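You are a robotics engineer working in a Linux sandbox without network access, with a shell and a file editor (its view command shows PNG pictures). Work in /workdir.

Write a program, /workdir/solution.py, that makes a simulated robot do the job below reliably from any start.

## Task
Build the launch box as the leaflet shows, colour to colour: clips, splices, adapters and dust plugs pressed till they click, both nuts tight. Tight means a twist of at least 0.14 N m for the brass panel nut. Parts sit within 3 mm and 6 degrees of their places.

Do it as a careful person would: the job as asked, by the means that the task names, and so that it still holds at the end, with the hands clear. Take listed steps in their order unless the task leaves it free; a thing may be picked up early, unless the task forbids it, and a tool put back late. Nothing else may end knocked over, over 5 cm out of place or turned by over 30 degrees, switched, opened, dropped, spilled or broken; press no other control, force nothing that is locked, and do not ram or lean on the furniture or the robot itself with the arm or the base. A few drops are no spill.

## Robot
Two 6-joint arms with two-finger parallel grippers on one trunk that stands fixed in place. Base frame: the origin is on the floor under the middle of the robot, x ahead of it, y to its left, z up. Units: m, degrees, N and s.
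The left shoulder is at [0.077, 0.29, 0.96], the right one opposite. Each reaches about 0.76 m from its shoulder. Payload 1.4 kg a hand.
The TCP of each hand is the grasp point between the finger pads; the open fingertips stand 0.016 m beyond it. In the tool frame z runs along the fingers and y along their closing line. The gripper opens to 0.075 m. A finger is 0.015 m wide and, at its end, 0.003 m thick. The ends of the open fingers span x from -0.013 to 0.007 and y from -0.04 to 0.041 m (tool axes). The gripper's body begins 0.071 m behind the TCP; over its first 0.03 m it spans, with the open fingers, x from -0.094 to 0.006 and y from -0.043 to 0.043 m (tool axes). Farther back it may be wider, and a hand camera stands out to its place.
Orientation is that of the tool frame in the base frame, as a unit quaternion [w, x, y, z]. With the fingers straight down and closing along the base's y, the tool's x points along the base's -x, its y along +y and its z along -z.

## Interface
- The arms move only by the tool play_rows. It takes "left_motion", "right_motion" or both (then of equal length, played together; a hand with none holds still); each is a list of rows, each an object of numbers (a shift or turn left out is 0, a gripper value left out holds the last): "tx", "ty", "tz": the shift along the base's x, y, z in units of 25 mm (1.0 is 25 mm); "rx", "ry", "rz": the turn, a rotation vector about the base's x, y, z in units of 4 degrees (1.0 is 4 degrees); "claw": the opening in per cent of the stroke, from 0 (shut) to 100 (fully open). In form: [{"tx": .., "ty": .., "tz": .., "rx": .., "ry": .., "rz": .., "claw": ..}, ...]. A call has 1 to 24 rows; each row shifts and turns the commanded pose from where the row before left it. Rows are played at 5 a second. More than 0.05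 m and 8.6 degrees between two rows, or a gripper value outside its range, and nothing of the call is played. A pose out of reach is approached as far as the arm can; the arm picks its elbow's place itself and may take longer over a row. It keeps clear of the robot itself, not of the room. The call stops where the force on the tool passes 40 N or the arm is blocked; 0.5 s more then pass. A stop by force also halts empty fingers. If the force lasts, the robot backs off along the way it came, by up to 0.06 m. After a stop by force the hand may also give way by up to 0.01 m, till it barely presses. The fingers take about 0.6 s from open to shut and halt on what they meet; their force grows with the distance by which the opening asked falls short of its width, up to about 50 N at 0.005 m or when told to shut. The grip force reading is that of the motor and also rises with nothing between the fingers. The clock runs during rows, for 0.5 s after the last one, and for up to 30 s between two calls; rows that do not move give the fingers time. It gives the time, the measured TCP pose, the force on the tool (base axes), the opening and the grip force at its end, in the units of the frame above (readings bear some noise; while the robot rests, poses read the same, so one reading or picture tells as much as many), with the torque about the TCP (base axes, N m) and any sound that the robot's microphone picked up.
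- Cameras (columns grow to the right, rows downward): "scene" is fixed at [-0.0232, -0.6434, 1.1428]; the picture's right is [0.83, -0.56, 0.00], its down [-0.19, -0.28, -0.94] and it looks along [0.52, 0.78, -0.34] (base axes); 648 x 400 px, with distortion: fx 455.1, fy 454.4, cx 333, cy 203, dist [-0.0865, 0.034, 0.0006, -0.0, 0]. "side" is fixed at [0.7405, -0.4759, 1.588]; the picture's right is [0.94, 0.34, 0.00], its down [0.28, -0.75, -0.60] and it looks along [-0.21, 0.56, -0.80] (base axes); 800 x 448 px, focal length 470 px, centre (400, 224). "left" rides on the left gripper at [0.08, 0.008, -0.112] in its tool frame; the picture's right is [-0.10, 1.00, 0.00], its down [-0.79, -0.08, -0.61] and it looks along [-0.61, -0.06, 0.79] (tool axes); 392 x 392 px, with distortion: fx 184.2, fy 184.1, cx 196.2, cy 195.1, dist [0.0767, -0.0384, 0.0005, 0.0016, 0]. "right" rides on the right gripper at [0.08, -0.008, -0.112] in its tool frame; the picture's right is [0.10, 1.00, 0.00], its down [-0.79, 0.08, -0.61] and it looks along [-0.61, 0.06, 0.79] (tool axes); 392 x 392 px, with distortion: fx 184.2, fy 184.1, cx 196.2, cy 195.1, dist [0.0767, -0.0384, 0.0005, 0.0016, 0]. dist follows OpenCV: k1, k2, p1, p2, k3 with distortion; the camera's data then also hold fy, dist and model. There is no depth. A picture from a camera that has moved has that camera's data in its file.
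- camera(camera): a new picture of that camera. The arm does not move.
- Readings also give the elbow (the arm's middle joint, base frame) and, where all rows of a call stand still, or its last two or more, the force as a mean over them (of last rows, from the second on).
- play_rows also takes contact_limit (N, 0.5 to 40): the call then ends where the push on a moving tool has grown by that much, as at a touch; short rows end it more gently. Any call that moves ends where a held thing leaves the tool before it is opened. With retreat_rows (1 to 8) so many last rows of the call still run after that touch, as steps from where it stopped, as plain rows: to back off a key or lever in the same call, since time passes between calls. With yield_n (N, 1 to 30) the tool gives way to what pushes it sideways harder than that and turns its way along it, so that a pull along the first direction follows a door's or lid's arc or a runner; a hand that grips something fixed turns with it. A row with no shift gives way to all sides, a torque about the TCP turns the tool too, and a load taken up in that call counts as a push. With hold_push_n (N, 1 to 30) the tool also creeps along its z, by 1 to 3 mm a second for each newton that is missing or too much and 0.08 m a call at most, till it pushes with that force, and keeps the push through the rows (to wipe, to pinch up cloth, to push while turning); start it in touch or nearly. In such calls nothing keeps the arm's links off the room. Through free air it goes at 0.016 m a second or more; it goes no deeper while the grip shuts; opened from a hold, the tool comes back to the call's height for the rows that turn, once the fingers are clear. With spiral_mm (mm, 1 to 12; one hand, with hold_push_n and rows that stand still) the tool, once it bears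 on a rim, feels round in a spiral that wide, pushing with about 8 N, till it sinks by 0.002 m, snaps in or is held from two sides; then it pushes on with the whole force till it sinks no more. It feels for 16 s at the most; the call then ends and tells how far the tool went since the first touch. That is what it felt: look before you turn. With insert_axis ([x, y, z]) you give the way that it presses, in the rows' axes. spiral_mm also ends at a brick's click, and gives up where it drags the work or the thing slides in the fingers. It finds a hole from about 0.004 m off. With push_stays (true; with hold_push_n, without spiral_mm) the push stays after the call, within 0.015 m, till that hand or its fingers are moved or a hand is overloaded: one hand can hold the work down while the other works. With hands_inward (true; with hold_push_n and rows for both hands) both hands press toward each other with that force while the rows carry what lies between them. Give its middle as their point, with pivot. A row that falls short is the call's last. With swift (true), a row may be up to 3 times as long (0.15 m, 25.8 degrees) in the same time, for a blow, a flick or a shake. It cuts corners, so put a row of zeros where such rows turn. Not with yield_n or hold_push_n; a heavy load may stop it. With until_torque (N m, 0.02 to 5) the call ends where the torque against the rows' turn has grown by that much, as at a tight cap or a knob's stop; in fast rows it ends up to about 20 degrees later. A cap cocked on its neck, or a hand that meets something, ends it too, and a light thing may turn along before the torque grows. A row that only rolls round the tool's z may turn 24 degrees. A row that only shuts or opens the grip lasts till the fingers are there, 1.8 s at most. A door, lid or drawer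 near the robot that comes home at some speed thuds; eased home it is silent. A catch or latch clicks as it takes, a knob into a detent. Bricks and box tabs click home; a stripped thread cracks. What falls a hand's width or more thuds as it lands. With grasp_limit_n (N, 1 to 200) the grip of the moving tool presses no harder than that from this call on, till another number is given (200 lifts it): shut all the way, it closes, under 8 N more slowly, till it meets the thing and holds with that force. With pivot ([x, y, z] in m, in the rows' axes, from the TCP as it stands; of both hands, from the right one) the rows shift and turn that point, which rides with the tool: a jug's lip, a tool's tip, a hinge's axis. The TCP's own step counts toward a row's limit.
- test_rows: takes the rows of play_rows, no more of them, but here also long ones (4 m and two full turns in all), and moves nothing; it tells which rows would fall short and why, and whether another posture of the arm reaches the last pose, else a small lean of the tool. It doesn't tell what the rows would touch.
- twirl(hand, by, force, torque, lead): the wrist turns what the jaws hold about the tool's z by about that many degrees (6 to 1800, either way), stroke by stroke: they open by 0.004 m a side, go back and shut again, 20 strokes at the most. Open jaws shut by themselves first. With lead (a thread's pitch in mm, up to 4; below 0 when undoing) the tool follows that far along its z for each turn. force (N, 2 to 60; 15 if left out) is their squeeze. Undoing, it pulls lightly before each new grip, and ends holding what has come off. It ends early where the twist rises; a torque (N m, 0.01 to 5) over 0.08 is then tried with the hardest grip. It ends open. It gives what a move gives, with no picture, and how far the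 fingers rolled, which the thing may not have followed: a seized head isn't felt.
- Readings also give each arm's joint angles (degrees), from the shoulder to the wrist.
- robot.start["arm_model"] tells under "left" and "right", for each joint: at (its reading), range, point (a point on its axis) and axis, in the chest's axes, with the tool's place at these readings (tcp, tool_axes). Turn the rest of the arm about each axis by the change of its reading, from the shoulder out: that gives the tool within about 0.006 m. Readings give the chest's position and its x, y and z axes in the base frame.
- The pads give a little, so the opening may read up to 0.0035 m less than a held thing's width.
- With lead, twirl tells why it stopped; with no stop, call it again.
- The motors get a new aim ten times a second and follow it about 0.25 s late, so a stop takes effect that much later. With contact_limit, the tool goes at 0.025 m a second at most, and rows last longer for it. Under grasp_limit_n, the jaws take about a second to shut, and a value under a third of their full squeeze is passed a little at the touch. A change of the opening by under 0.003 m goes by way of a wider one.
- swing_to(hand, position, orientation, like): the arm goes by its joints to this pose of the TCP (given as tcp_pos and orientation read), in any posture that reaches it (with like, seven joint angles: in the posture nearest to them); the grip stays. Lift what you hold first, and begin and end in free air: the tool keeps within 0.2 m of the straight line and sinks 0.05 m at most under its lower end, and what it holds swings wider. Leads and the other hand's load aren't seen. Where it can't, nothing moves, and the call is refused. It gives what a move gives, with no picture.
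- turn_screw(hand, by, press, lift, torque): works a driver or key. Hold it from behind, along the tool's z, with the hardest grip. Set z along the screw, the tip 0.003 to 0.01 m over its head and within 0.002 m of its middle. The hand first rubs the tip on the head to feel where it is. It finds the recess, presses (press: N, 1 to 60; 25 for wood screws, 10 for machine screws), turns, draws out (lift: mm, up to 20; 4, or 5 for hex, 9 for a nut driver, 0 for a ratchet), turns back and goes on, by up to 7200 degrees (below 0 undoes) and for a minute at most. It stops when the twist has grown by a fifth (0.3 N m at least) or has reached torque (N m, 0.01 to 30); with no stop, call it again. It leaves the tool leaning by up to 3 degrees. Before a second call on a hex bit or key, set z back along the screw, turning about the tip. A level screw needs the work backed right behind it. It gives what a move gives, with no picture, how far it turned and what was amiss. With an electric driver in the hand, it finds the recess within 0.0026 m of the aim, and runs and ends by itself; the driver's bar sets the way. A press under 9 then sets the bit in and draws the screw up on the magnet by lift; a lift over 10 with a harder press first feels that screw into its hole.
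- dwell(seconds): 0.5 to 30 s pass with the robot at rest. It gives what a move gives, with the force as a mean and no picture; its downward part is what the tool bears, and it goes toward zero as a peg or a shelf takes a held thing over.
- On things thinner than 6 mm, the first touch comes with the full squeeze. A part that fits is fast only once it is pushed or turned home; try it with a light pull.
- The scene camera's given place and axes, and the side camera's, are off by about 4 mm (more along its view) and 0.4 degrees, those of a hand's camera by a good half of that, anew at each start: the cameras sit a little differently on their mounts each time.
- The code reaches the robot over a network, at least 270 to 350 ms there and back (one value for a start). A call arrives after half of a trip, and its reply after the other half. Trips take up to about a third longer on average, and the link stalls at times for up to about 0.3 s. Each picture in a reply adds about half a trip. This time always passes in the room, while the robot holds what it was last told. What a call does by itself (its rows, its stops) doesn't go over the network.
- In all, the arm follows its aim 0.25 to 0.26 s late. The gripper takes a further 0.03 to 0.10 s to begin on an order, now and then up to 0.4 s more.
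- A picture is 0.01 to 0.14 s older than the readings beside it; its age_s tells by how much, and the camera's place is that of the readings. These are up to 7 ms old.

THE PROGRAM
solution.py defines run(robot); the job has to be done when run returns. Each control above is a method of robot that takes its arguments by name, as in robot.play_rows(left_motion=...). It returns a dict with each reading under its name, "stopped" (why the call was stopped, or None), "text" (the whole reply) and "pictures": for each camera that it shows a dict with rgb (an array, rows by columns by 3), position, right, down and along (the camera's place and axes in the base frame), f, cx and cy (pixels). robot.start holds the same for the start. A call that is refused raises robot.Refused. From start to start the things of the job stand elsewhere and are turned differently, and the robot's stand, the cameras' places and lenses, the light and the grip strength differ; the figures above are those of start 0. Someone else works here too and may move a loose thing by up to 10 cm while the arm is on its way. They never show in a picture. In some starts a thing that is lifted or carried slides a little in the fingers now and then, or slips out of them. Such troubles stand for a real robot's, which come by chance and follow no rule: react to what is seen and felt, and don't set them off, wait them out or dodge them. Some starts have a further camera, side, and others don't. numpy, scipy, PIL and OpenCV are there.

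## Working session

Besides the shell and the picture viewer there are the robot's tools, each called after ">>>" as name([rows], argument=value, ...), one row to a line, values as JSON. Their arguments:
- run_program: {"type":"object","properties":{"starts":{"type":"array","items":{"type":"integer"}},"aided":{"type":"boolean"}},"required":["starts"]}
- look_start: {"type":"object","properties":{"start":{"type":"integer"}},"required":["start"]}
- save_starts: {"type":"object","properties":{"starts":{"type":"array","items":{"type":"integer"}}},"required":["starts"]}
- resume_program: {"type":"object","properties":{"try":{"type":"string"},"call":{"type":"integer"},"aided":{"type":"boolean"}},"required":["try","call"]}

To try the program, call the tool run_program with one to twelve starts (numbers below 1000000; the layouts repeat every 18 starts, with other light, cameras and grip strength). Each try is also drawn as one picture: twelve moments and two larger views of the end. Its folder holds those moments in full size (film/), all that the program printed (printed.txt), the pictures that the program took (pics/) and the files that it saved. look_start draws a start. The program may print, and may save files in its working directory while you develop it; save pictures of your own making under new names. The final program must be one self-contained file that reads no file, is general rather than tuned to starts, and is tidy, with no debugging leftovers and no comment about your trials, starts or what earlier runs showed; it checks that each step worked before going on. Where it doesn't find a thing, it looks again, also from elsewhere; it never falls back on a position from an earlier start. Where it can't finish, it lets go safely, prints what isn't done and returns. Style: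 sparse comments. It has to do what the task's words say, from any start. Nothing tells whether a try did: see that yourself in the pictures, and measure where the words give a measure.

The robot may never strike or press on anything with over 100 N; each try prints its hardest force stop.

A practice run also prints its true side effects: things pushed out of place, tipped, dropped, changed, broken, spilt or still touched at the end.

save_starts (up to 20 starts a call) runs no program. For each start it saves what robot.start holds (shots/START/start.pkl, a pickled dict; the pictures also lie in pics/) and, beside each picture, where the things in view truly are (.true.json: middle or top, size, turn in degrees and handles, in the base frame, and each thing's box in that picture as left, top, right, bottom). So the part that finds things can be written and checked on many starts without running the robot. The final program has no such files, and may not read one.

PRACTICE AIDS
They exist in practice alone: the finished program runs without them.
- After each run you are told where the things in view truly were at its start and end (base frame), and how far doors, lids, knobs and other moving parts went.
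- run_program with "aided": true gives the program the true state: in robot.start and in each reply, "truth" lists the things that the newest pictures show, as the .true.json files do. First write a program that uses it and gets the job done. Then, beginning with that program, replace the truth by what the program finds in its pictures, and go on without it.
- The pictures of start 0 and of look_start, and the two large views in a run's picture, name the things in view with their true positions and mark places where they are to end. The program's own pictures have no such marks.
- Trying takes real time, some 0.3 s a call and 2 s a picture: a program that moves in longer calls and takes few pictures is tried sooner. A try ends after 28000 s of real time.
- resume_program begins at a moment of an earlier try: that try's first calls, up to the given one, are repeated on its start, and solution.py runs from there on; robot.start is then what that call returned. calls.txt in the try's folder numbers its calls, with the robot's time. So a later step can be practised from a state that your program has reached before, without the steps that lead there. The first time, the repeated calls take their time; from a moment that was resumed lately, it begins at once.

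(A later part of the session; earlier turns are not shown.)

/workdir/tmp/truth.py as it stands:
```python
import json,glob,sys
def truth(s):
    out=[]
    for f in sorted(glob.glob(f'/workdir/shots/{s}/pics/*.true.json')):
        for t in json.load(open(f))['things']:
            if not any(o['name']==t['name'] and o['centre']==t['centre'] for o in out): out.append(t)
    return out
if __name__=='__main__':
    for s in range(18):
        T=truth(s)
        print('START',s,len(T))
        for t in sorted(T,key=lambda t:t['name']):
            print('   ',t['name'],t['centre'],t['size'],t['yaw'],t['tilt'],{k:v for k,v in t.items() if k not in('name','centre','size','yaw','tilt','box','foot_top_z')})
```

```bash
    return [T for _, T in sorted(out, key=lambda o: o[0] * np.sign(0.01 - arm.q[5]))[2::5]]


def outline(thing):
    """Points all over a thing's underside, in its own frame."""
    if thing.kind in SHAPE:
        return thing.form.hull
    x, y = (np.linspace(-s / 2, s / 2, int(s / 0.02) + 2) for s in thing.form.size[:2])
    return np.array(list(itertools.product(x, y, [0.0])))


def route(bench, arm, goal, opening):
    """Joint vectors that lead to the goal over everything on the table."""
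    end = arm.solve(goal)
    if slack(end) < 0:
        raise Trouble('a pose is out of reach')
    X = hand_points(opening)[::3]
    if arm.load:
        X = np.r_[X, apply(arm.load.local, outline(arm.load))]

    def line(a, b):
        return list(np.linspace(a, b, int(abs((b - a) / rad([5, 6, 8, 8, 10, 20])).max()) + 2))

    def farthest(path):
        return max(apply(arm.tool_at(q, 0), X)[:, 0].max() for q in path)

    path = line(arm.q, end)
    if farthest(path) > max(0.67, farthest([arm.q, end]) + 0.01):
        via = np.r_[(arm.q[0] + end[0]) / 2, rad([40, 90, 50]), (arm.q[4:] + end[4:]) / 2]
        path = min(path, line(arm.q, via) + line(via, end)[1:], key=farthest)
    lifts = []
    for q in path:
        Y = apply(arm.tool_at(q, 0), X)
        floor = np.full(len(Y), TABLE + (0.11 if bench.case.local is None else 0.05))
        if bench.case.local is not None and not bench.case.held:
            floor[bench.case.spacing(Y) < 0.035] = TABLE + (0.1 if bench.shut else 0.08)
        lifts.append(max(0.0, (floor + (0.012 if arm.weight else 0) - Y[:, 2]).max()))
    stops = []
    for i, q in enumerate(path):
        lift = max(lifts[max(i - 1, 0):i + 2])
        high = inverse(arm.side, shifted(forward(arm.side, q), UP * lift))
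        stops.append(high if slack(high) > 1 else q + FREE[1] * lift / tool_jacobian(arm.side, q)[2, 1])
    return stops + [end]


# ---------------------------------------------------------------- the leaflet's steps

Step = namedtuple('Step', 'name kind hue frame seat')
# How far above its seat a part first meets it, and how far off it may be then (mm).
ENTRY = dict(spool=23.2, clip=7.8, splice=3, panel=8, nut=5.5, adapter=11, plug=7.6)
PLAY = dict(spool=0.9, clip=1.0, splice=1.5, panel=1.0, nut=1.1, adapter=0.7, plug=0.7)
STROKE_START, STROKE_ANGLE = rad(-97), rad(205)


def leaflet():
    def at(xy, z):
        return pose(p=np.array([*xy, z]) * MM)

    return ([Step(f'{k} spool', 'spool', CLASS[k], 'case', at(xy, 4)) for k, xy in HUBS.items()]
            + [Step(f'clip on the {k} spool', 'clip', RED, 'case', at(xy, 30.5)) for k, xy in HUBS.items()]
            + [Step(f'splice {i + 1}', 'splice', PURPLE, 'case', at(xy, 16.5)) for i, xy in enumerate(CRADLES)]
            + [Step('panel', 'panel', None, 'case', at((0, 0), LEDGE))]
            + [Step(f'nut {i + 1}', 'nut', WARM, 'case', at(xy, 52.5)) for i, xy in enumerate(STUDS)]
            + [Step(f'{k} adapter', 'adapter', CLASS[k], 'panel', at(xy, -9)) for k, xy in PORTS.items()]
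            + [Step(f'{k} dust plug', 'plug', CLASS[k], 'panel', at(xy, 9)) for k, xy in PORTS.items()])


STEPS = leaflet()
PANEL_STEP = next(s for s in STEPS if s.kind == 'panel')


# ---------------------------------------------------------------- grasps and places

# Where the fingertips go (mm), the axis along which they close (None: any), width, length and a cost.
Hold = namedtuple('Hold', 'point axis width length cost')
HOLDS = dict(
    spool=[Hold((0, 0, 16), None, 56, 0, 0)],
    clip=[Hold((0, 0, 3), None, 23.7, 0, 0)],
    nut=[Hold((0, 0, 8), None, 21.2, 0, 0)],
    splice=[Hold((x, 0, 1.5), 1, 6.1, 25, abs(x) / 3) for x in (0, -9, 9)] + [Hold((0, 0, 1.5), 0, 37.8, 6, 3)],
    adapter=[Hold((0, 0, 16), 1, 11.2, 13, 0), Hold((0, 0, 16), 0, 13.1, 11, 1)],
    plug=[Hold((0, 0, 12), 1, 5.7, 11, 0), Hold((0, 0, 12), 0, 11.3, 6, 1.5)],
    panel=[Hold((0, 14, 12), 1, 13.3, 0, 0), Hold((0, 14, 14), 0, 65, 0, 2)],
    case=[Hold((0, y, 32), 1, 3, 0, 0) for y in (-66.5, 66.5)] + [Hold((x, 14, 32), 0, 3, 0, 1) for x in (-101.5, 101.5)])
LYING_HOLD = dict(spool=13, clip=6, nut=12, splice=3, adapter=21, plug=16)
Grasp = namedtuple('Grasp', 'cost tool grip opening width blocker')
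Move = namedtuple('Move', 'cost arm grasp goal')


def hand_at(point, yaw, pitch):
    """The tool's pose that has the pads over a point and their lowest corner level with it."""
    R = downward(yaw, pitch)
    T = pose(R, point - R @ [np.interp(pitch, rad([-25, 0, 45]), [-5 * MM, 0, 6 * MM]), 0, TIP])
    return shifted(T, UP * (point[2] - apply(T, [[-5 * MM, 0, TIP], [6 * MM, 0, TIP]])[:, 2].min()))


def crowding(things, tool, opening):
    """A cost for the hand's nearness to things, and the loose part that is in its way."""
    X = apply(tool, hand_points(opening))
    if X[:, 2].min() < TABLE + 0.5 * MM:
        return np.inf, None
    cost, blocker = 4 * max(0.0, 1 - (X[-len(BODY):, 2].min() - TABLE) / 0.012) ** 2, None
    for thing in things:
        room = clearance(X, thing, 8 * MM)
        cost += 6 * (1 - max(room, 0) / (8 * MM)) ** 2
        if room < 0.5 * MM:
            if thing.on or thing.kind not in SHAPE:
                return np.inf, None
            cost, blocker = cost + 20, thing
    return cost, blocker


def grasps(bench, arm, thing, count, square=False):
    """The cheapest ways to pick a thing up. Square ones close on its faces, a part's with an upright hand."""
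    T, small, tilt = thing.T, thing.kind in SHAPE, tilt_of(thing.T)
    pitches = [0] if square and small else rad([0, 10, 20, 28, 36, 43, 48, 53, 57] + [-20, -30, -38] * int(tilt > rad(20)))
    options = []
    for hold in HOLDS[thing.kind][:1 if square and small else None]:
        point, skews = apply(T, np.array(hold.point) * MM), rad([0, -15, 15, -30, 30] if small and not square else [0])
        if tilt > rad(20):
            point = apply(T, np.array([hold.point[0], 0, LYING_HOLD[thing.kind]]) * MM)
            point[2] = max(point[2] - 4 * MM, TABLE + thing.lift + 1.5 * MM)
        if hold.axis is not None:
            axes = [T[:3, hold.axis]]
        elif np.sin(tilt) > 0.3:
            axes = [unit(np.cross(UP, T[:3, 2]))]
        else:
            axes, skews = [rot_z(bearing(point - arm.base) + a)[:, 1] for a in rad(range(0, 180, 15))], [0]
        for axis, side, skew, pitch in itertools.product(axes, (-1, 1), skews, pitches):
            tool = hand_at(point, bearing(axis) - side * np.pi / 2 + skew, pitch)
            turn = aligning(side * axis, tool[:3, 1])
            cost = hold.cost + (norm(turn) / rad(15)) ** 2 + (pitch / rad(35)) ** 2 + arm.strain(tool)
            cost += 5 * sum(norm(gap(tool, F) / np.repeat([8 * MM, rad(25)], 3)) < 1 for F in thing.failed)
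            if cost < np.inf and norm(turn) < rad(40):
                span = (hold.width + hold.length * np.sin(norm(turn))) * MM
                options.append((cost, tool, inv(tool) @ turned(T, turn, point), span, hold.width * MM))
    others = [t for t in bench.things if t is not thing and (t.kind != 'tray' or thing.lift < 3 * MM)]
    out = []
    for cost, tool, grip, span, width in sorted(options, key=lambda o: o[0])[:3 * count]:
        for opening, extra in ((min(span + 0.016, STROKE), 0), (min(span + 0.009, STROKE), 2)):
            near, blocker = crowding(others, tool, opening)
            if near < np.inf and clearance(apply(tool, hand_points(opening)), thing, MM) > 0.5 * MM:
                out.append(Grasp(cost + near + extra, tool, grip, opening, width, blocker))
            if near < 2:
                break
    return sorted(out, key=lambda g: g.cost)[:count]


def seating(bench, arm, step, grip, width):
    """The cost of the best way round for a part in its seat, and that pose in the seat's frame."""
    F, thing = getattr(bench, step.frame).T, FORM[step.kind]
    turns = [0] if step.kind == 'panel' else range(0, 360, 10 if thing.lathed else 180)
    fitted = [t for t in bench.frames + bench.on_show() if not t.held and t.kind != step.kind or t.on is bench.panel]
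    options = []
    for seat in (step.seat @ pose(rot_z(rad(a))) for a in turns):
        tool = F @ seat @ inv(grip)
        cost = arm.strain(tool) + arm.strain(shifted(tool, UP * (ENTRY[step.kind] * MM + 0.03)))
        if cost < np.inf:
            roll = inverse(arm.side, inv(arm.trunk()) @ tool)[5] - arm.rig.x[5]
            if step.kind == 'nut':
                cost = ((roll - STROKE_START) / rad(5)) ** 2
            else:
                cost += 2 * np.exp(-(roll / rad(35)) ** 2) + norm((apply(tool, arm.camera[:3, 3]) - F[:3, 3])[:2]) / 0.06
            options.append((cost, seat, tool))
    best = np.inf, None
    for cost, seat, tool in sorted(options, key=lambda o: o[0]):
        if cost < best[0]:
            best = min(best, (cost + crowding(fitted, tool, width + 8 * MM)[0], seat), key=lambda o: o[0])
    return best


def direct(bench, arm, thing, step):
    """The best grasp with which the thing can go straight into its seat, or None."""
    if thing.kind in SHAPE and (tilt_of(thing.T) > rad(6) or thing.lift > 3 * MM):
        return None
    options = grasps(bench, arm, thing, 1 if thing.kind in SHAPE else 20, square=True)
    options = [g._replace(cost=g.cost + seating(bench, arm, step, g.grip, g.width)[0]) for g in options]
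    return min((g for g in options if g.cost < np.inf), key=lambda g: g.cost, default=None)


def places(bench, thing, rng, aside):
    """Random places for a thing, as x, y and yaw, with their costs; those of a part are for its middle."""
    base, small, count = shoulder('left'), thing.kind in SHAPE, 4000
    radius, ahead, yaw = rng.uniform([0.33, rad(-65), -np.pi], [0.62, rad(45), np.pi], (count, 3)).T
    if thing is bench.case:
        radius, ahead = rng.uniform([0.37, rad(-35)], [0.44, rad(35)], (count, 2)).T
        yaw = ahead + rng.choice([-0.5, 0.5], count) * np.pi + rng.normal(0, rad(15), count)
    xy = base[:2] + radius[:, None] * np.c_[np.cos(ahead), np.sin(ahead)]

    def laid_out(X):
        Z = (xy @ [1, 1j])[:, None] + np.exp(1j * yaw)[:, None] * (X[:, :2] @ [1, 1j])
        return np.dstack([Z.real, Z.imag, np.full(Z.shape, TABLE)])

    X, girth = (laid_out(np.zeros((1, 3))), thing.girth) if small else (laid_out(outline(thing)), 0.0)
    cost = np.where(bench.from_edge(X).min(1) < girth + (0.025 if small else 0.008), np.inf, 0.0)
    for other in bench.things:
        if other is not thing and not other.on:
            room = other.spacing(X).min(1) - girth
            movable = not small and (other.kind in SHAPE or other is bench.panel)
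            cost += np.where(room > 0.015, 0, (12 if other is bench.panel else 3) if movable else np.inf)
            cost += np.clip(1 - room / (0.055 if other is bench.case else 0.04), 0, 1) ** 2 * (5 if small else 1.5)
    if thing is bench.case:
        seats = np.array([s.seat[:3, 3] for s in STEPS])
        reach = norm((laid_out(seats) - base)[..., :2], axis=2)
        cost += np.exp((reach.max(1) - 0.445) / 0.008) + np.exp((0.345 - reach.min(1)) / 0.008)
        cost += np.clip(0.22 - xy[:, 1], 0, None) / 0.04
    elif small:
        cost += np.where(radius < 0.45, ((radius - 0.39) / 0.06) ** 2, 8 + 30 * (radius - 0.45))
        cost += 3 * (aside & (xy[:, 1] < 0.35))
    else:
        cost += ((radius - 0.48) / 0.1) ** 2
    order = np.argsort(cost)[:min(np.isfinite(cost).sum(), 1200)]
    return np.c_[xy, yaw][order], cost[order]


def tiltings(thing, grasp):
    """Turns about the closing line that are worth making before a thing is set down, each with a cost."""
    T, axis = grasp.tool @ grasp.grip, grasp.tool[:3, 1]
    lean = np.arctan2(np.cross(UP, T[:3, 2]) @ axis, T[2, 2])
    if abs(T[:3, 2] @ axis) > 0.5:
        return [(0.0, 30)]
    if abs(lean) < rad(20):
        return [(-lean, 0)]
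    foot = abs(np.cross(axis, T[:3, 2]) @ T[:3, :3])[:2] @ thing.form.half[0, :2]
    tipping = min(np.arctan2(foot, thing.form.middle[2]), rad(40))
    out = [(np.sign(lean) * share * tipping - lean, 5 * share ** 2) for share in (0, 0.3, 0.6)]
    return out + [(-np.sign(lean) * rad(75), 15) if abs(lean) > rad(135) else (0.0, 15)]


def prospect(bench, worker, thing, goal):
    """A cost for what remains to be done with a thing once it stands at the goal."""
    kept = thing.local, thing.on
    thing.local, thing.on = goal, None
    if thing.kind in SHAPE:
        thing.local = flat(goal[0, 3], goal[1, 3], yaw_of(goal))
        cost = min([8.0] + [0.5 * g.cost for g in grasps(bench, worker, thing, 1, square=True)])
    else:
        grasp = bench.panel.local is not None and not bench.shut and direct(bench, worker, bench.panel, PANEL_STEP)
        cost = min(0.3 * grasp.cost if grasp else np.inf, 5 if thing is bench.case else 14)
    thing.local, thing.on = kept
    return cost


def transfer(bench, worker, holds, thing, rng, aside=False):
    """The best Move for a thing, by a random search over holds (an arm and a grasp) and places."""
    spots, costs = places(bench, thing, rng, aside)
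    ways = sorted(((g.cost + extra, arm, g, turn, extra < 10) for arm, g in holds for turn, extra in tiltings(thing, g)),
                  key=lambda w: w[0])
    others = [t for t in bench.things if t is not thing and (thing.kind in SHAPE or t.kind not in SHAPE)]
    best, looks = Move(np.inf, None, None, None), 0
    for u, v in rng.random((4000 if ways and len(spots) else 0, 2)):
        cost, arm, grasp, turn, upright = ways[int(len(ways) * u ** 1.5)]
        i = int(len(spots) * v ** 2.5)
        cost += costs[i] * (1 if upright else 0.2)
        if cost >= best.cost or looks > 40:
            continue
        R = rot(grasp.tool[:3, 1] * turn) @ grasp.tool[:3, :3] @ grasp.grip[:3, :3]
        R = rot_z(spots[i, 2] - bearing(R[:, 0] if upright else R[:, 2])) @ R
        goal = pose(R, np.r_[spots[i, :2] - (R @ thing.form.middle)[:2], TABLE - (thing.form.hull @ R[2]).min()])
        tool = goal @ inv(grasp.grip)
        cost += arm.strain(tool)
        if not upright:
            home = arm.base - goal[:3, 3]
            cost += (wrap(spots[i, 2] - bearing(home)) / rad(30)) ** 2 + ((norm(home[:2]) - 0.46) / 0.06) ** 2
        if cost < best.cost:
            cost += arm.strain(shifted(tool, UP * 0.04)) + crowding(others, tool, grasp.width + 0.012)[0]
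        if cost < best.cost and upright:
            cost, looks = cost + prospect(bench, worker, thing, goal), looks + 1
        if cost < best.cost:
            best = Move(cost, arm, grasp, goal)
    if best.arm is None:
        raise Trouble(f'no way to move the {thing.kind}')
    return best


def next_offset(tried, play):
    """The offset most likely to find a hole that was missed at those tried (mm)."""
    grid = np.mgrid[-3:3.1:0.25, -3:3.1:0.25].reshape(2, -1).T
    belief = (1 + norm(grid, axis=1) ** 2 / 2) ** -2.5
    for miss in tried:
        belief *= 1 - 0.9 * np.exp(-(norm(grid - miss, axis=1) / play) ** 4)
    return grid[np.argmax(np.exp(-(norm(grid[:, None] - grid, axis=2) / play) ** 2) @ belief)]
P
cat > src/g_job.py <<'P'
# ---------------------------------------------------------------- the job

NEWTONS = dict(case=6.0, panel=2.0)
CLOSE_UP, OVERVIEW = (0.18, 0.22, 0.27, 0.32), (0.28, 0.32)
POISE = 7 * MM
FINE = dict(joints=(0, 3, 4, 5), later=(1,))


def tolerances(shift, tilt, yaw):
    return 1 / np.r_[[shift * MM] * 3, rad([tilt, tilt, yaw])]


class Job:
    """The left arm fits all parts; the right one brings those that lie out of its reach."""

    def __init__(self, robot):
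        self.rig, self.bench = Rig(), Bench()
        self.left, self.right = Arm(robot, 'left', self.rig), Arm(robot, 'right', self.rig)
        self.active = None
        self.rng = np.random.default_rng(0)

    # ------------------------------------------------------------ moving about and looking

    def park(self, arm):
        rest = READY - FREE[0] * SIGN[arm.side] * rad(50)
        arm.sweep(route(self.bench, arm, arm.tool_at(rest, 0), STROKE), STROKE)

    def travel(self, arm, goal, opening=None):
        if self.active is not arm:
            self.park(self.left if arm is self.right else self.right)
            self.active = arm
        stops = route(self.bench, arm, goal, max(arm.width, opening or 0))
        sag = (arm.lag - arm.stiction)[:, 0]
        arm.sweep([q + sag for q in stops], opening, 0.03 if arm.load else 0.045)

    def look_at(self, arm, target, distances=CLOSE_UP, unlike=None):
        for T in viewpoints(self.bench, arm, target, distances, unlike):
            self.travel(arm, T, STROKE)
            return arm.look()
        return None

    def arms_for(self, X):
        return sorted((self.left, self.right), key=lambda a: norm(X - a.base) - 0.1 * (a is self.left and norm(X - a.base) < 0.62))

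    def scan(self, arm):
        """Views that between them show the arm's side of the table twice."""
        X = CELLS[::4, ::4].reshape(-1, 3)
        X = X[(abs(X[:, 0] - 0.52) < 0.23) & (abs(X[:, 1] - 0.13) < 0.55) & (SIGN[arm.side] * (X[:, 1] - 0.04) < 0)]
        need, near = np.full(len(X), 2), np.exp(-(norm(X[:, None] - X, axis=2) / 0.1) ** 2)
        for _ in range(14):
            gain = (need > 0) * (near @ np.maximum(need, 0))
            if gain.max() < 5:
                return
            target = X[gain.argmax()]
            view = self.look_at(arm, target, OVERVIEW)
            need[norm(X - target, axis=1) < 0.03] = 0
            if view:
                yield view
                eye, view.hidden = view.T[:3, 3], grown(view.hand, 10)
                need -= view.shows(view.pixel(X), 12) & (norm(X - eye, axis=1) < 0.38) & self.bench.open_to(eye, X, 0.02)

    def calibrate(self, arm, count):
        views, taken = [], 0
        for _ in range(3):
            for T in calibration_poses(arm, self.bench.case.centre, max(count - taken, 2), self.rng):
                self.travel(arm, T, STROKE)
                views.append(arm.look())
                taken += self.bench.calibrate(views[-1])
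            if taken >= count - 1:
                return views
        raise Trouble(f'the {arm.side} hand does not see the case well')

    def survey(self):
        bench, views = self.bench, []
        for arm in (self.left, self.right):
            for view in self.scan(arm):
                bench.calibrate(view)
                views.append(view)
            if bench.case.local is not None:
                views += self.calibrate(arm, 7)
        if len(bench.frames) < 2:
            raise Trouble('the case or the panel is not to be seen')
        for view in views:
            view.arm.locate(view)
        for frame in bench.frames:
            frame.put(self.rig.place(frame.kind))
        bench.chart(views)
        for view in views:
            bench.notice(view)

    def search(self):
        """Looks over the whole table again."""
        self.bench.strays = []
        for arm in (self.left, self.right):
            for view in self.scan(arm):
                for frame in self.bench.frames[1 if self.bench.shut else 0:]:
                    self.bench.track(view, frame, least=200)
                self.bench.notice(view)

    def locate(self, frame):
        for attempt in range(2):
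            arm, view = self.arms_for(frame.centre)[0], None
            for _ in range(2):
                view = self.look_at(arm, frame.centre + UP * frame.form.size[2] / 2, (0.22, 0.27, 0.32), view)
                if view and self.bench.track(view, frame) is not None:
                    self.bench.notice(view)
                    return
            self.search()
        raise Trouble(f'the {frame.kind} is not to be seen')

    def inspect(self, part):
        """Takes two close looks at a part and its neighbours; forgets it if it is not there."""
        bench, centre = self.bench, part.centre
        for arm in self.arms_for(centre):
            first = self.look_at(arm, centre)
            second = first and self.look_at(arm, centre, unlike=first)
            if second:
                for view in (first, second):
                    bench.notice(view)
                if part in bench.parts and bench.identify(part, [first, second]):
                    for other in bench.loose:
                        if not other.known and other.spacing(part.centre) < part.girth + 0.035:
                            bench.identify(other, [first, second])
                    return True
                break
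        if part in bench.parts:
            bench.parts.remove(part)
            if second and bench.blob_of(second, part):
                bench.strays.append((part.hue, centre))
        return False

    def find(self, step):
        bench = self.bench
        if step.kind == 'panel':
            self.locate(bench.panel)
            return bench.panel
        for searches in range(3):
            if searches:
                bench.parts = [p for p in bench.parts if p.on or p.hue != step.hue]
                self.search()
            for _ in range(8):
                likely = [p for p in bench.loose if p.hue == step.hue and p.doubt(step.kind) < 4 + 2 * searches]
                if not likely:
                    break
                part = min(likely, key=lambda p: p.doubt(step.kind) + 3 * norm(p.centre - self.left.base))
                if self.inspect(part) and part.kind == step.kind:
                    return part
        raise Trouble(f'no loose {step.kind} of that colour is to be seen')

    # ------------------------------------------------------------ picking and placing

    def lower(self, arm, goal):
        """From poised to the goal; returns how far above it the hand has stayed."""
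        arm.settle(goal, weight=tolerances(0.7, 1.5, 2), tolerance=1.3, tries=3, **FINE)
        for _ in range(3):
            height = arm.tool[2, 3] - goal[2, 3]
            if height > 0.9 * MM:
                arm.dip(height - 0.2 * MM)
        return arm.tool[2, 3] - goal[2, 3]

    def sight(self, arm, thing):
        """Corrects a thing's pose by a new look, which must show it about where it was."""
        before, view = thing.T, arm.look()
        if thing.kind in SHAPE:
            seen = self.bench.refit(view, thing)
        else:
            seen = self.bench.track(view, thing, least=60) is not None
        if not seen or norm(gap(before, thing.T) / np.repeat([0.012, rad(15)], 3)) > 1:
            if not thing.held:
                self.bench.notice(view)
            raise Trouble(f'the {thing.kind} is not where it was')

    def rise(self, arm, height=0.035):
        arm.glide(shifted(arm.tool, UP * height), free_air=False)

    def take(self, arm, thing, grasp):
        approach = inv(thing.T) @ grasp.tool
        over = thing.hull[:, 2].max() + 0.018 - apply(grasp.tool, [0, 0, TIP])[2]
        self.travel(arm, arm.above(grasp.tool, over) if arm.strain(shifted(grasp.tool, UP * over)) == np.inf
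                    else shifted(grasp.tool, UP * over), grasp.opening)
        self.sight(arm, thing)
        goal = thing.T @ approach
        if abs(gap(arm.tool, goal)[:3] @ goal[:3, 1]) > 2.5 * MM:
            arm.glide(shifted(goal, UP * over))
        arm.glide(arm.above(goal, POISE))
        self.sight(arm, thing)
        thing.failed.append(grasp.tool)
        if self.lower(arm, thing.T @ approach) > 3 * MM:
            raise Trouble(f'the fingers do not get down beside the {thing.kind}')
        arm.relax()
        arm.grip(0, grasp_limit_n=35 if thing.kind in SHAPE else 200)
        if arm.width < max(0.5 * grasp.width, grasp.width - 6 * MM):
            raise Trouble(f'the fingers have missed the {thing.kind}')
        T, closing = thing.T, arm.tool[:3, 1]
        axis = T[:3, :3] @ grasp.grip[1, :3]
        T = turned(T, aligning(axis, closing), apply(arm.tool, [0, 0, TIP])) if not thing.form.lathed else T
        thing.put(shifted(T, closing * (closing @ (arm.tool @ grasp.grip - T)[:3, 3])) if thing.kind in SHAPE else thing.T)
        if thing.kind in SHAPE:
            self.bench.refit(arm.look(), thing)
        else:
            self.bench.track(arm.look(), thing, least=60, search=False)
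        thing.local, thing.on, thing.failed = inv(arm.tool) @ thing.T, arm, []
        arm.load, arm.weight, arm.held_width = thing, NEWTONS.get(thing.kind, 0.0), arm.width
        self.rise(arm)
        self.feel(arm)

    def feel(self, arm):
        if arm.width < 0.5 * arm.held_width:
            raise Trouble(f'the {arm.load.kind} has slipped out')

    def release(self, arm, on=None, local=None):
        """Opens the hand and lifts it off; the load stays where it is, or in its seat on a frame."""
        thing = arm.load
        thing.local, thing.on = thing.T if on is None else local, on
        arm.load, arm.weight = None, 0.0
        arm.relax()
        arm.grip(min(arm.width + (0.008 if on else 0.012), STROKE))
        self.rise(arm)

    def slid(self, arm):
        """Looks whether the held part has moved in the fingers, and allows for it."""
        view, part = arm.look(), arm.load
        before = part.local
        seen = self.bench.refit(view, part, rise=3, turns=[view.tool[:3, 1]])
        moved = gap(before, part.local)
        if seen and norm(moved[:3]) < 1.5 * MM and norm(moved[3:]) < rad(5):
            part.local = before
            return view, False
        return view, True

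    def set_down(self, arm, goal):
        bench, thing = self.bench, arm.load
        tool = goal @ inv(thing.local)
        self.travel(arm, shifted(tool, UP * 0.04))
        self.feel(arm)
        bench.notice(self.slid(arm)[0] if thing.kind in SHAPE else arm.look())
        footprint = apply(goal, outline(thing))
        if any(t.spacing(footprint).min() < 4 * MM for t in bench.loose):
            raise Trouble(f'the place for the {thing.kind} is not free')
        tool = shifted(tool, UP * (TABLE - apply(tool @ thing.local, thing.form.hull)[:, 2].min()))
        arm.glide(arm.above(tool, POISE), free_air=not arm.weight)
        if arm.weight:
            arm.weight = 0.0
            arm.glide(tool, free_air=False)
        self.lower(arm, shifted(tool, -UP * 0.7 * MM))
        self.release(arm)
        if thing.kind in SHAPE:
            if tilt_of(thing.T) < rad(25):
                thing.put(flat(*thing.T[:2, 3], yaw_of(thing.T)))
        else:
            thing.put(flat(*thing.T[:2, 3], yaw_of(thing.T)))

    def make_way(self, thing, grasp):
        """Moves a part that lies on the thing or hinders the grasp; tells whether there was one."""
        riders = [p for p in self.bench.loose if p is not thing and p.known and p.lift > thing.lift + 4 * MM
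                  and clearance(p.centre[None] - UP * (p.centre[2] - TABLE - p.lift), thing, 0.01) < 6 * MM]
        other = riders[0] if riders else grasp.blocker
        if other and self.inspect(other):
            self.shift(other, aside=True, patient=False)
        return other is not None

    def shift(self, thing, aside=False, patient=True):
        """Sets a thing down where the left arm can work with it; a patient shift first clears the way."""
        bench = self.bench
        holds = [(arm, g) for arm in (self.left, self.right) for g in grasps(bench, arm, thing, 40)]
        move = transfer(bench, self.left, holds, thing, self.rng, aside)
        if patient and self.make_way(thing, move.grasp):
            return
        if thing.kind not in SHAPE:
            approach = inv(thing.T) @ move.grasp.tool
            self.clear(Thing('place', T=move.goal, form=thing.form), thing)
            move = move._replace(grasp=move.grasp._replace(tool=thing.T @ approach))
        self.take(move.arm, thing, move.grasp)
        self.set_down(move.arm, move.goal)

    def clear(self, place, owner):
        bench = self.bench
        bench.fixtures.append(place)
        try:
            for _ in range(12):
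                blocking = [t for t in bench.loose + [bench.panel] if t is not owner
                            and place.spacing(apply(t.T, outline(t))).min() < 0.012]
                if not blocking:
                    return
                if blocking[0] is bench.panel:
                    self.locate(bench.panel)
                if blocking[0] is bench.panel or self.inspect(blocking[0]):
                    self.shift(blocking[0], aside=True)
            raise Trouble(f'no place can be cleared for the {owner.kind}')
        finally:
            bench.fixtures.remove(place)

    def case_at_hand(self):
        seats = apply(self.bench.case.T, [s.seat[:3, 3] for s in STEPS])
        reach = norm((seats - self.left.base)[:, :2], axis=1)
        return reach.min() > 0.325 and reach.max() < 0.465

    def bring_case(self):
        bench = self.bench
        for _ in range(3):
            self.locate(bench.case)
            if self.case_at_hand():
                for frame in bench.frames:
                    self.rig.reset(frame.kind, frame.T)
                for view in self.calibrate(self.left, 5):
                    bench.notice(view)
                return
            self.shift(bench.case)
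        raise Trouble('the case does not get within reach')

    def fetch(self, step):
        """Gets the step's part into the left hand, held so that it can go into its seat."""
        bench, arm = self.bench, self.left
        for _ in range(7):
            thing = self.find(step)
            grasp = direct(bench, arm, thing, step)
            if grasp is None:
                self.shift(thing)
            elif not self.make_way(thing, grasp):
                if thing is bench.panel:
                    self.travel(arm, shifted(bench.case.T @ step.seat @ inv(grasp.grip), UP * 0.035), STROKE)
                    self.seat_frame(bench.case)
                return self.take(arm, thing, grasp)
        raise Trouble(f'the {step.kind} does not get within reach')

    # ------------------------------------------------------------ fitting

    def seat_frame(self, frame, view=None):
        """The pose of case or panel as the left hand sees it from where it is."""
        arm = self.left
        if arm.load is self.bench.panel:
            M, score, _ = self.bench.spot(view or arm.look(), arm.load, [3 * MM] * 3 + [rad(3)] * 3, 60, False)
            if score < 0.58:
                raise Trouble('the panel has moved in the fingers')
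            arm.load.local = arm.mount() @ M
            return frame.T
        before = frame.T
        F = self.bench.track(view or arm.look(), frame, least=60)
        if F is None or norm(gap(before, F) / np.repeat([0.02, rad(12)], 3)) > 1:
            raise Trouble(f'the {frame.kind} is not where it was')
        return F

    def fit(self, step):
        """Feels for the seat with light touches, guided by the camera, and sends the part home."""
        arm, frame = self.left, getattr(self.bench, step.frame)
        thing, entry = arm.load, ENTRY[step.kind] * MM
        seat = seating(self.bench, arm, step, thing.local, arm.width)[1]
        if seat is None:
            raise Trouble(f'the seat of the {step.kind} is out of reach')
        mouth = shifted(seat, UP * entry)
        over = max(0.02, TABLE + 0.064 - (frame.T @ mouth)[2, 3])
        self.travel(arm, shifted(frame.T @ mouth, UP * over) @ inv(thing.local))
        self.feel(arm)
        view, slid = self.slid(arm) if thing.kind in SHAPE else (None, False)
        if slid:
            raise Trouble(f'the {step.kind} has moved in the fingers')
        F = self.seat_frame(frame, view)
        if over > 0.025:
            arm.glide(shifted(F @ mouth, UP * over) @ inv(thing.local))
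        weight = tolerances(0.35, *((1.0, 0.25) if thing.kind == 'panel' else (1.3, 15 if thing.form.lathed else 1.2)))
        touches, clicks, poised = [], arm.clicks, False
        for _ in range(14):
            tried = [(T @ thing.local - mouth)[:2, 3] / MM for T in touches]
            aim = shifted(mouth, np.r_[next_offset(tried, PLAY[step.kind]), 0] * MM)
            if not poised:
                arm.glide(arm.above(F @ aim @ inv(thing.local), POISE))
                F = self.seat_frame(frame)
            arm.settle(F @ aim, thing.local, weight, 1.0, 4, **FINE)
            arm.dip(thing.T[2, 3] - (F @ aim)[2, 3] + (0.012 if arm.weight else 0.007), thing.local)
            F = self.seat_frame(frame)
            touches.append(inv(F) @ arm.tool)
            sunk = (mouth - touches[-1] @ thing.local)[2, 3]
            self.touched(step, aim, mouth, touches, sunk)
            if self.send_home(step, F @ seat, sunk, len(touches), clicks):
                return self.release(arm, frame, seat) if step.kind != 'nut' else self.tighten(frame, seat)
            self.feel(arm)
            poised = self.back_off(F @ mouth)
            if abs(sunk) < 2.5 * MM and len(touches) == 1 and thing.kind in SHAPE and thing.kind != 'splice':
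                ray = unit(thing.local[:3, 3] - arm.camera[:3, 3])
                thing.local = shifted(thing.local, -0.7 * sunk * ray / ray[2])
        raise Trouble(f'the {step.kind} does not go in')

    def touched(self, *a):
        pass

    def back_off(self, mouth):
        """Lifts the part off its seat; tells whether it is still poised over it."""
        arm = self.left
        for _ in range(3):
            height = arm.load.T[2, 3] - mouth[2, 3]
            if height < 3.5 * MM:
                arm.dip(height - 0.8 * POISE, arm.load.local)
        return norm(arm.correction(mouth, arm.load.local, tolerances(1, 1, 90), (), (1,))[1] / [4 * MM, 4 * MM, 1, 0.04, 0.04, 9]) < 1

    def holds_fast(self):
        """Tries the held part with a light pull."""
        arm = self.left
        arm.relax()
        before = arm.tool[2, 3]
        arm.dip(-6 * MM, arm.load.local)
        fast = arm.tool[2, 3] - before < 2.5 * MM
        if fast:
            arm.relax()
        return fast

    def send_home(self, step, seat, sunk, touches, clicks):
        arm, thing = self.left, self.left.load

        def short():
            return thing.T[2, 3] - seat[2, 3]

        if step.kind == 'nut':
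            start = shifted(arm.tool, -UP * 4 * MM)
            axis = thing.T[:3, 3]
            arm.roll(start, -STROKE_ANGLE, axis)
            if self.holds_fast():
                return True
            arm.roll(shifted(turned(start, -UP * STROKE_ANGLE, axis), UP * 0.014), STROKE_ANGLE, axis)
            return False
        if step.kind in ('spool', 'panel'):
            if sunk > 2.5 * MM:
                arm.weight = 0.0
                arm.glide(shifted(arm.tool, -UP * short()), free_air=False)
                arm.weight = NEWTONS.get(step.kind, 0.0)
            return short() < (2 * MM if step.kind == 'panel' else 0.012)
        if sunk > 2 * MM or step.kind in ('clip', 'splice') and (touches < 5 or sunk > MM):
            for force in (15, 25):
                if arm.clicks == clicks and (force == 15 or short() < 0.6 * ENTRY[step.kind] * MM + MM):
                    arm.push(force)
            arm.relax()
            return arm.clicks > clicks or short() < 2.5 * MM and self.holds_fast()
        return arm.clicks > clicks

    def tighten(self, frame, seat):
        """Runs the started nut down, stroke by stroke, till two strokes in a row meet a firm twist."""
        arm, nut = self.left, self.left.load
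        F, tool = frame.T, arm.tool
        nut.local, nut.on, arm.load = shifted(seat, UP * 3 * MM), frame, None
        firm, yaw, angle = 0, bearing(-tool[:3, 0]) + STROKE_ANGLE, STROKE_ANGLE
        try:
            for _ in range(24):
                axis = (F @ seat)[:3, 3]
                start = hand_at(axis + UP * 8 * MM, yaw, 0)
                arm.relax()
                arm.grip(0.036)
                angle = (yaw - bearing(-arm.tool[:3, 0]) + 0.5) % (2 * np.pi) - 0.5
                arm.roll(turned(start, -UP * angle, axis), angle, axis, pace=0.12, swift=True)
                F = self.bench.track(arm.look(), frame, least=60, search=False)
                F = frame.T if F is None else F
                axis = (F @ seat)[:3, 3]
                start = hand_at(axis + UP * 8 * MM, yaw, 0)
                arm.settle(start, weight=tolerances(1, 2, 10), tries=2)
                arm.relax()
                arm.grip(0, grasp_limit_n=30)
                if arm.width < 0.016:
                    self.bench.parts.remove(nut)
                    raise Trouble('the nut has come off its stud')
                stop = arm.roll(start, -(rad(50) if firm else STROKE_ANGLE), axis, until_torque=0.18)
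                firm = firm + 1 if stop or arm.peak_twist > 0.22 else 0
                if firm == 2:
                    nut.local = seat
                    return
            raise Trouble('the nut does not get tight')
        finally:
            arm.relax()
            arm.grip(0.036)
            self.rise(arm)

    def check_panel(self):
        bench, view = self.bench, self.left.look()
        M, score, _ = bench.spot(view, bench.panel, [5 * MM] * 3 + [rad(3)] * 3, 60, False)
        T = view.T @ M
        if score > 0.58 and apply(T, outline(bench.panel))[:, 2].max() > TABLE + (LEDGE + 4) * MM:
            bench.panel.on, bench.panel.local = None, flat(*T[:2, 3], yaw_of(T), T[2, 3])
            raise Trouble('the panel is not down on its ledges')

    # ------------------------------------------------------------ the whole

    def do(self, step):
        if not self.bench.shut and not self.case_at_hand():
            self.bring_case()
        self.fetch(step)
        self.fit(step)
        if step.kind == 'panel':
            self.check_panel()

    def recover(self):
        """Frees both hands, setting down what they hold."""
        for arm in (self.left, self.right):
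            thing = arm.load
            if thing:
                arm.grip(0)
                if arm.width < 0.5 * arm.held_width:
                    thing.local, thing.on = flat(*thing.T[:2, 3], yaw_of(thing.T)), None
                    arm.load, arm.weight = None, 0.0
                else:
                    self.rise(arm)
                    tool = arm.tool
                    grasp = Grasp(0, tool, thing.local, arm.width + 0.012, arm.width, None)
                    self.set_down(arm, transfer(self.bench, self.left, [(arm, grasp)], thing, self.rng).goal)
            if arm.tool[2, 3] < TABLE + 0.11:
                arm.relax()
                arm.grip(min(max(arm.width + 0.008, 0.02), STROKE))
                self.rise(arm)

    def persist(self, action, *arguments):
        for tries_left in range(7, -1, -1):
            try:
                self.recover() if tries_left < 7 else None
                return action(*arguments)
            except Trouble as trouble:
                print(f'Trying again: {trouble}.' if tries_left else f'Giving up: {trouble}.')
                if not tries_left:
                    raise

    def build(self):
        todo = list(STEPS)
        try:
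            self.persist(self.survey)
            self.persist(self.bring_case)
            while todo:
                self.persist(self.do, todo[0])
                todo.pop(0)
        except Trouble:
            print('Not done:', ', '.join(step.name for step in todo))
        for arm in (self.left, self.right):
            self.park(arm)


def run(robot):
    Job(robot).build()
P
```

```text
(no output)
```

```bash
cd /workdir; wc -l src/*.py tmp/dev.py tmp/fake.py; cat mk.sh
```

```text
   188 src/a_geom.py
   456 src/b_vision.py
   340 src/c_arm.py
   375 src/d_world.py
   316 src/e_plan.py
   531 src/g_job.py
    26 tmp/dev.py
   167 tmp/fake.py
  2399 total
#!/bin/bash
# usage: mk.sh extra files...
cd /workdir; python3 - "$@" <<'P'
import sys,glob
fs=sorted(glob.glob('src/[a-h]_*.py'))+sys.argv[1:]
open('solution.py','w').write('\n\n\n'.join(open(f).read().strip('\n') for f in fs)+'\n')
P
python3 -m py_compile solution.py && wc -l solution.py
```

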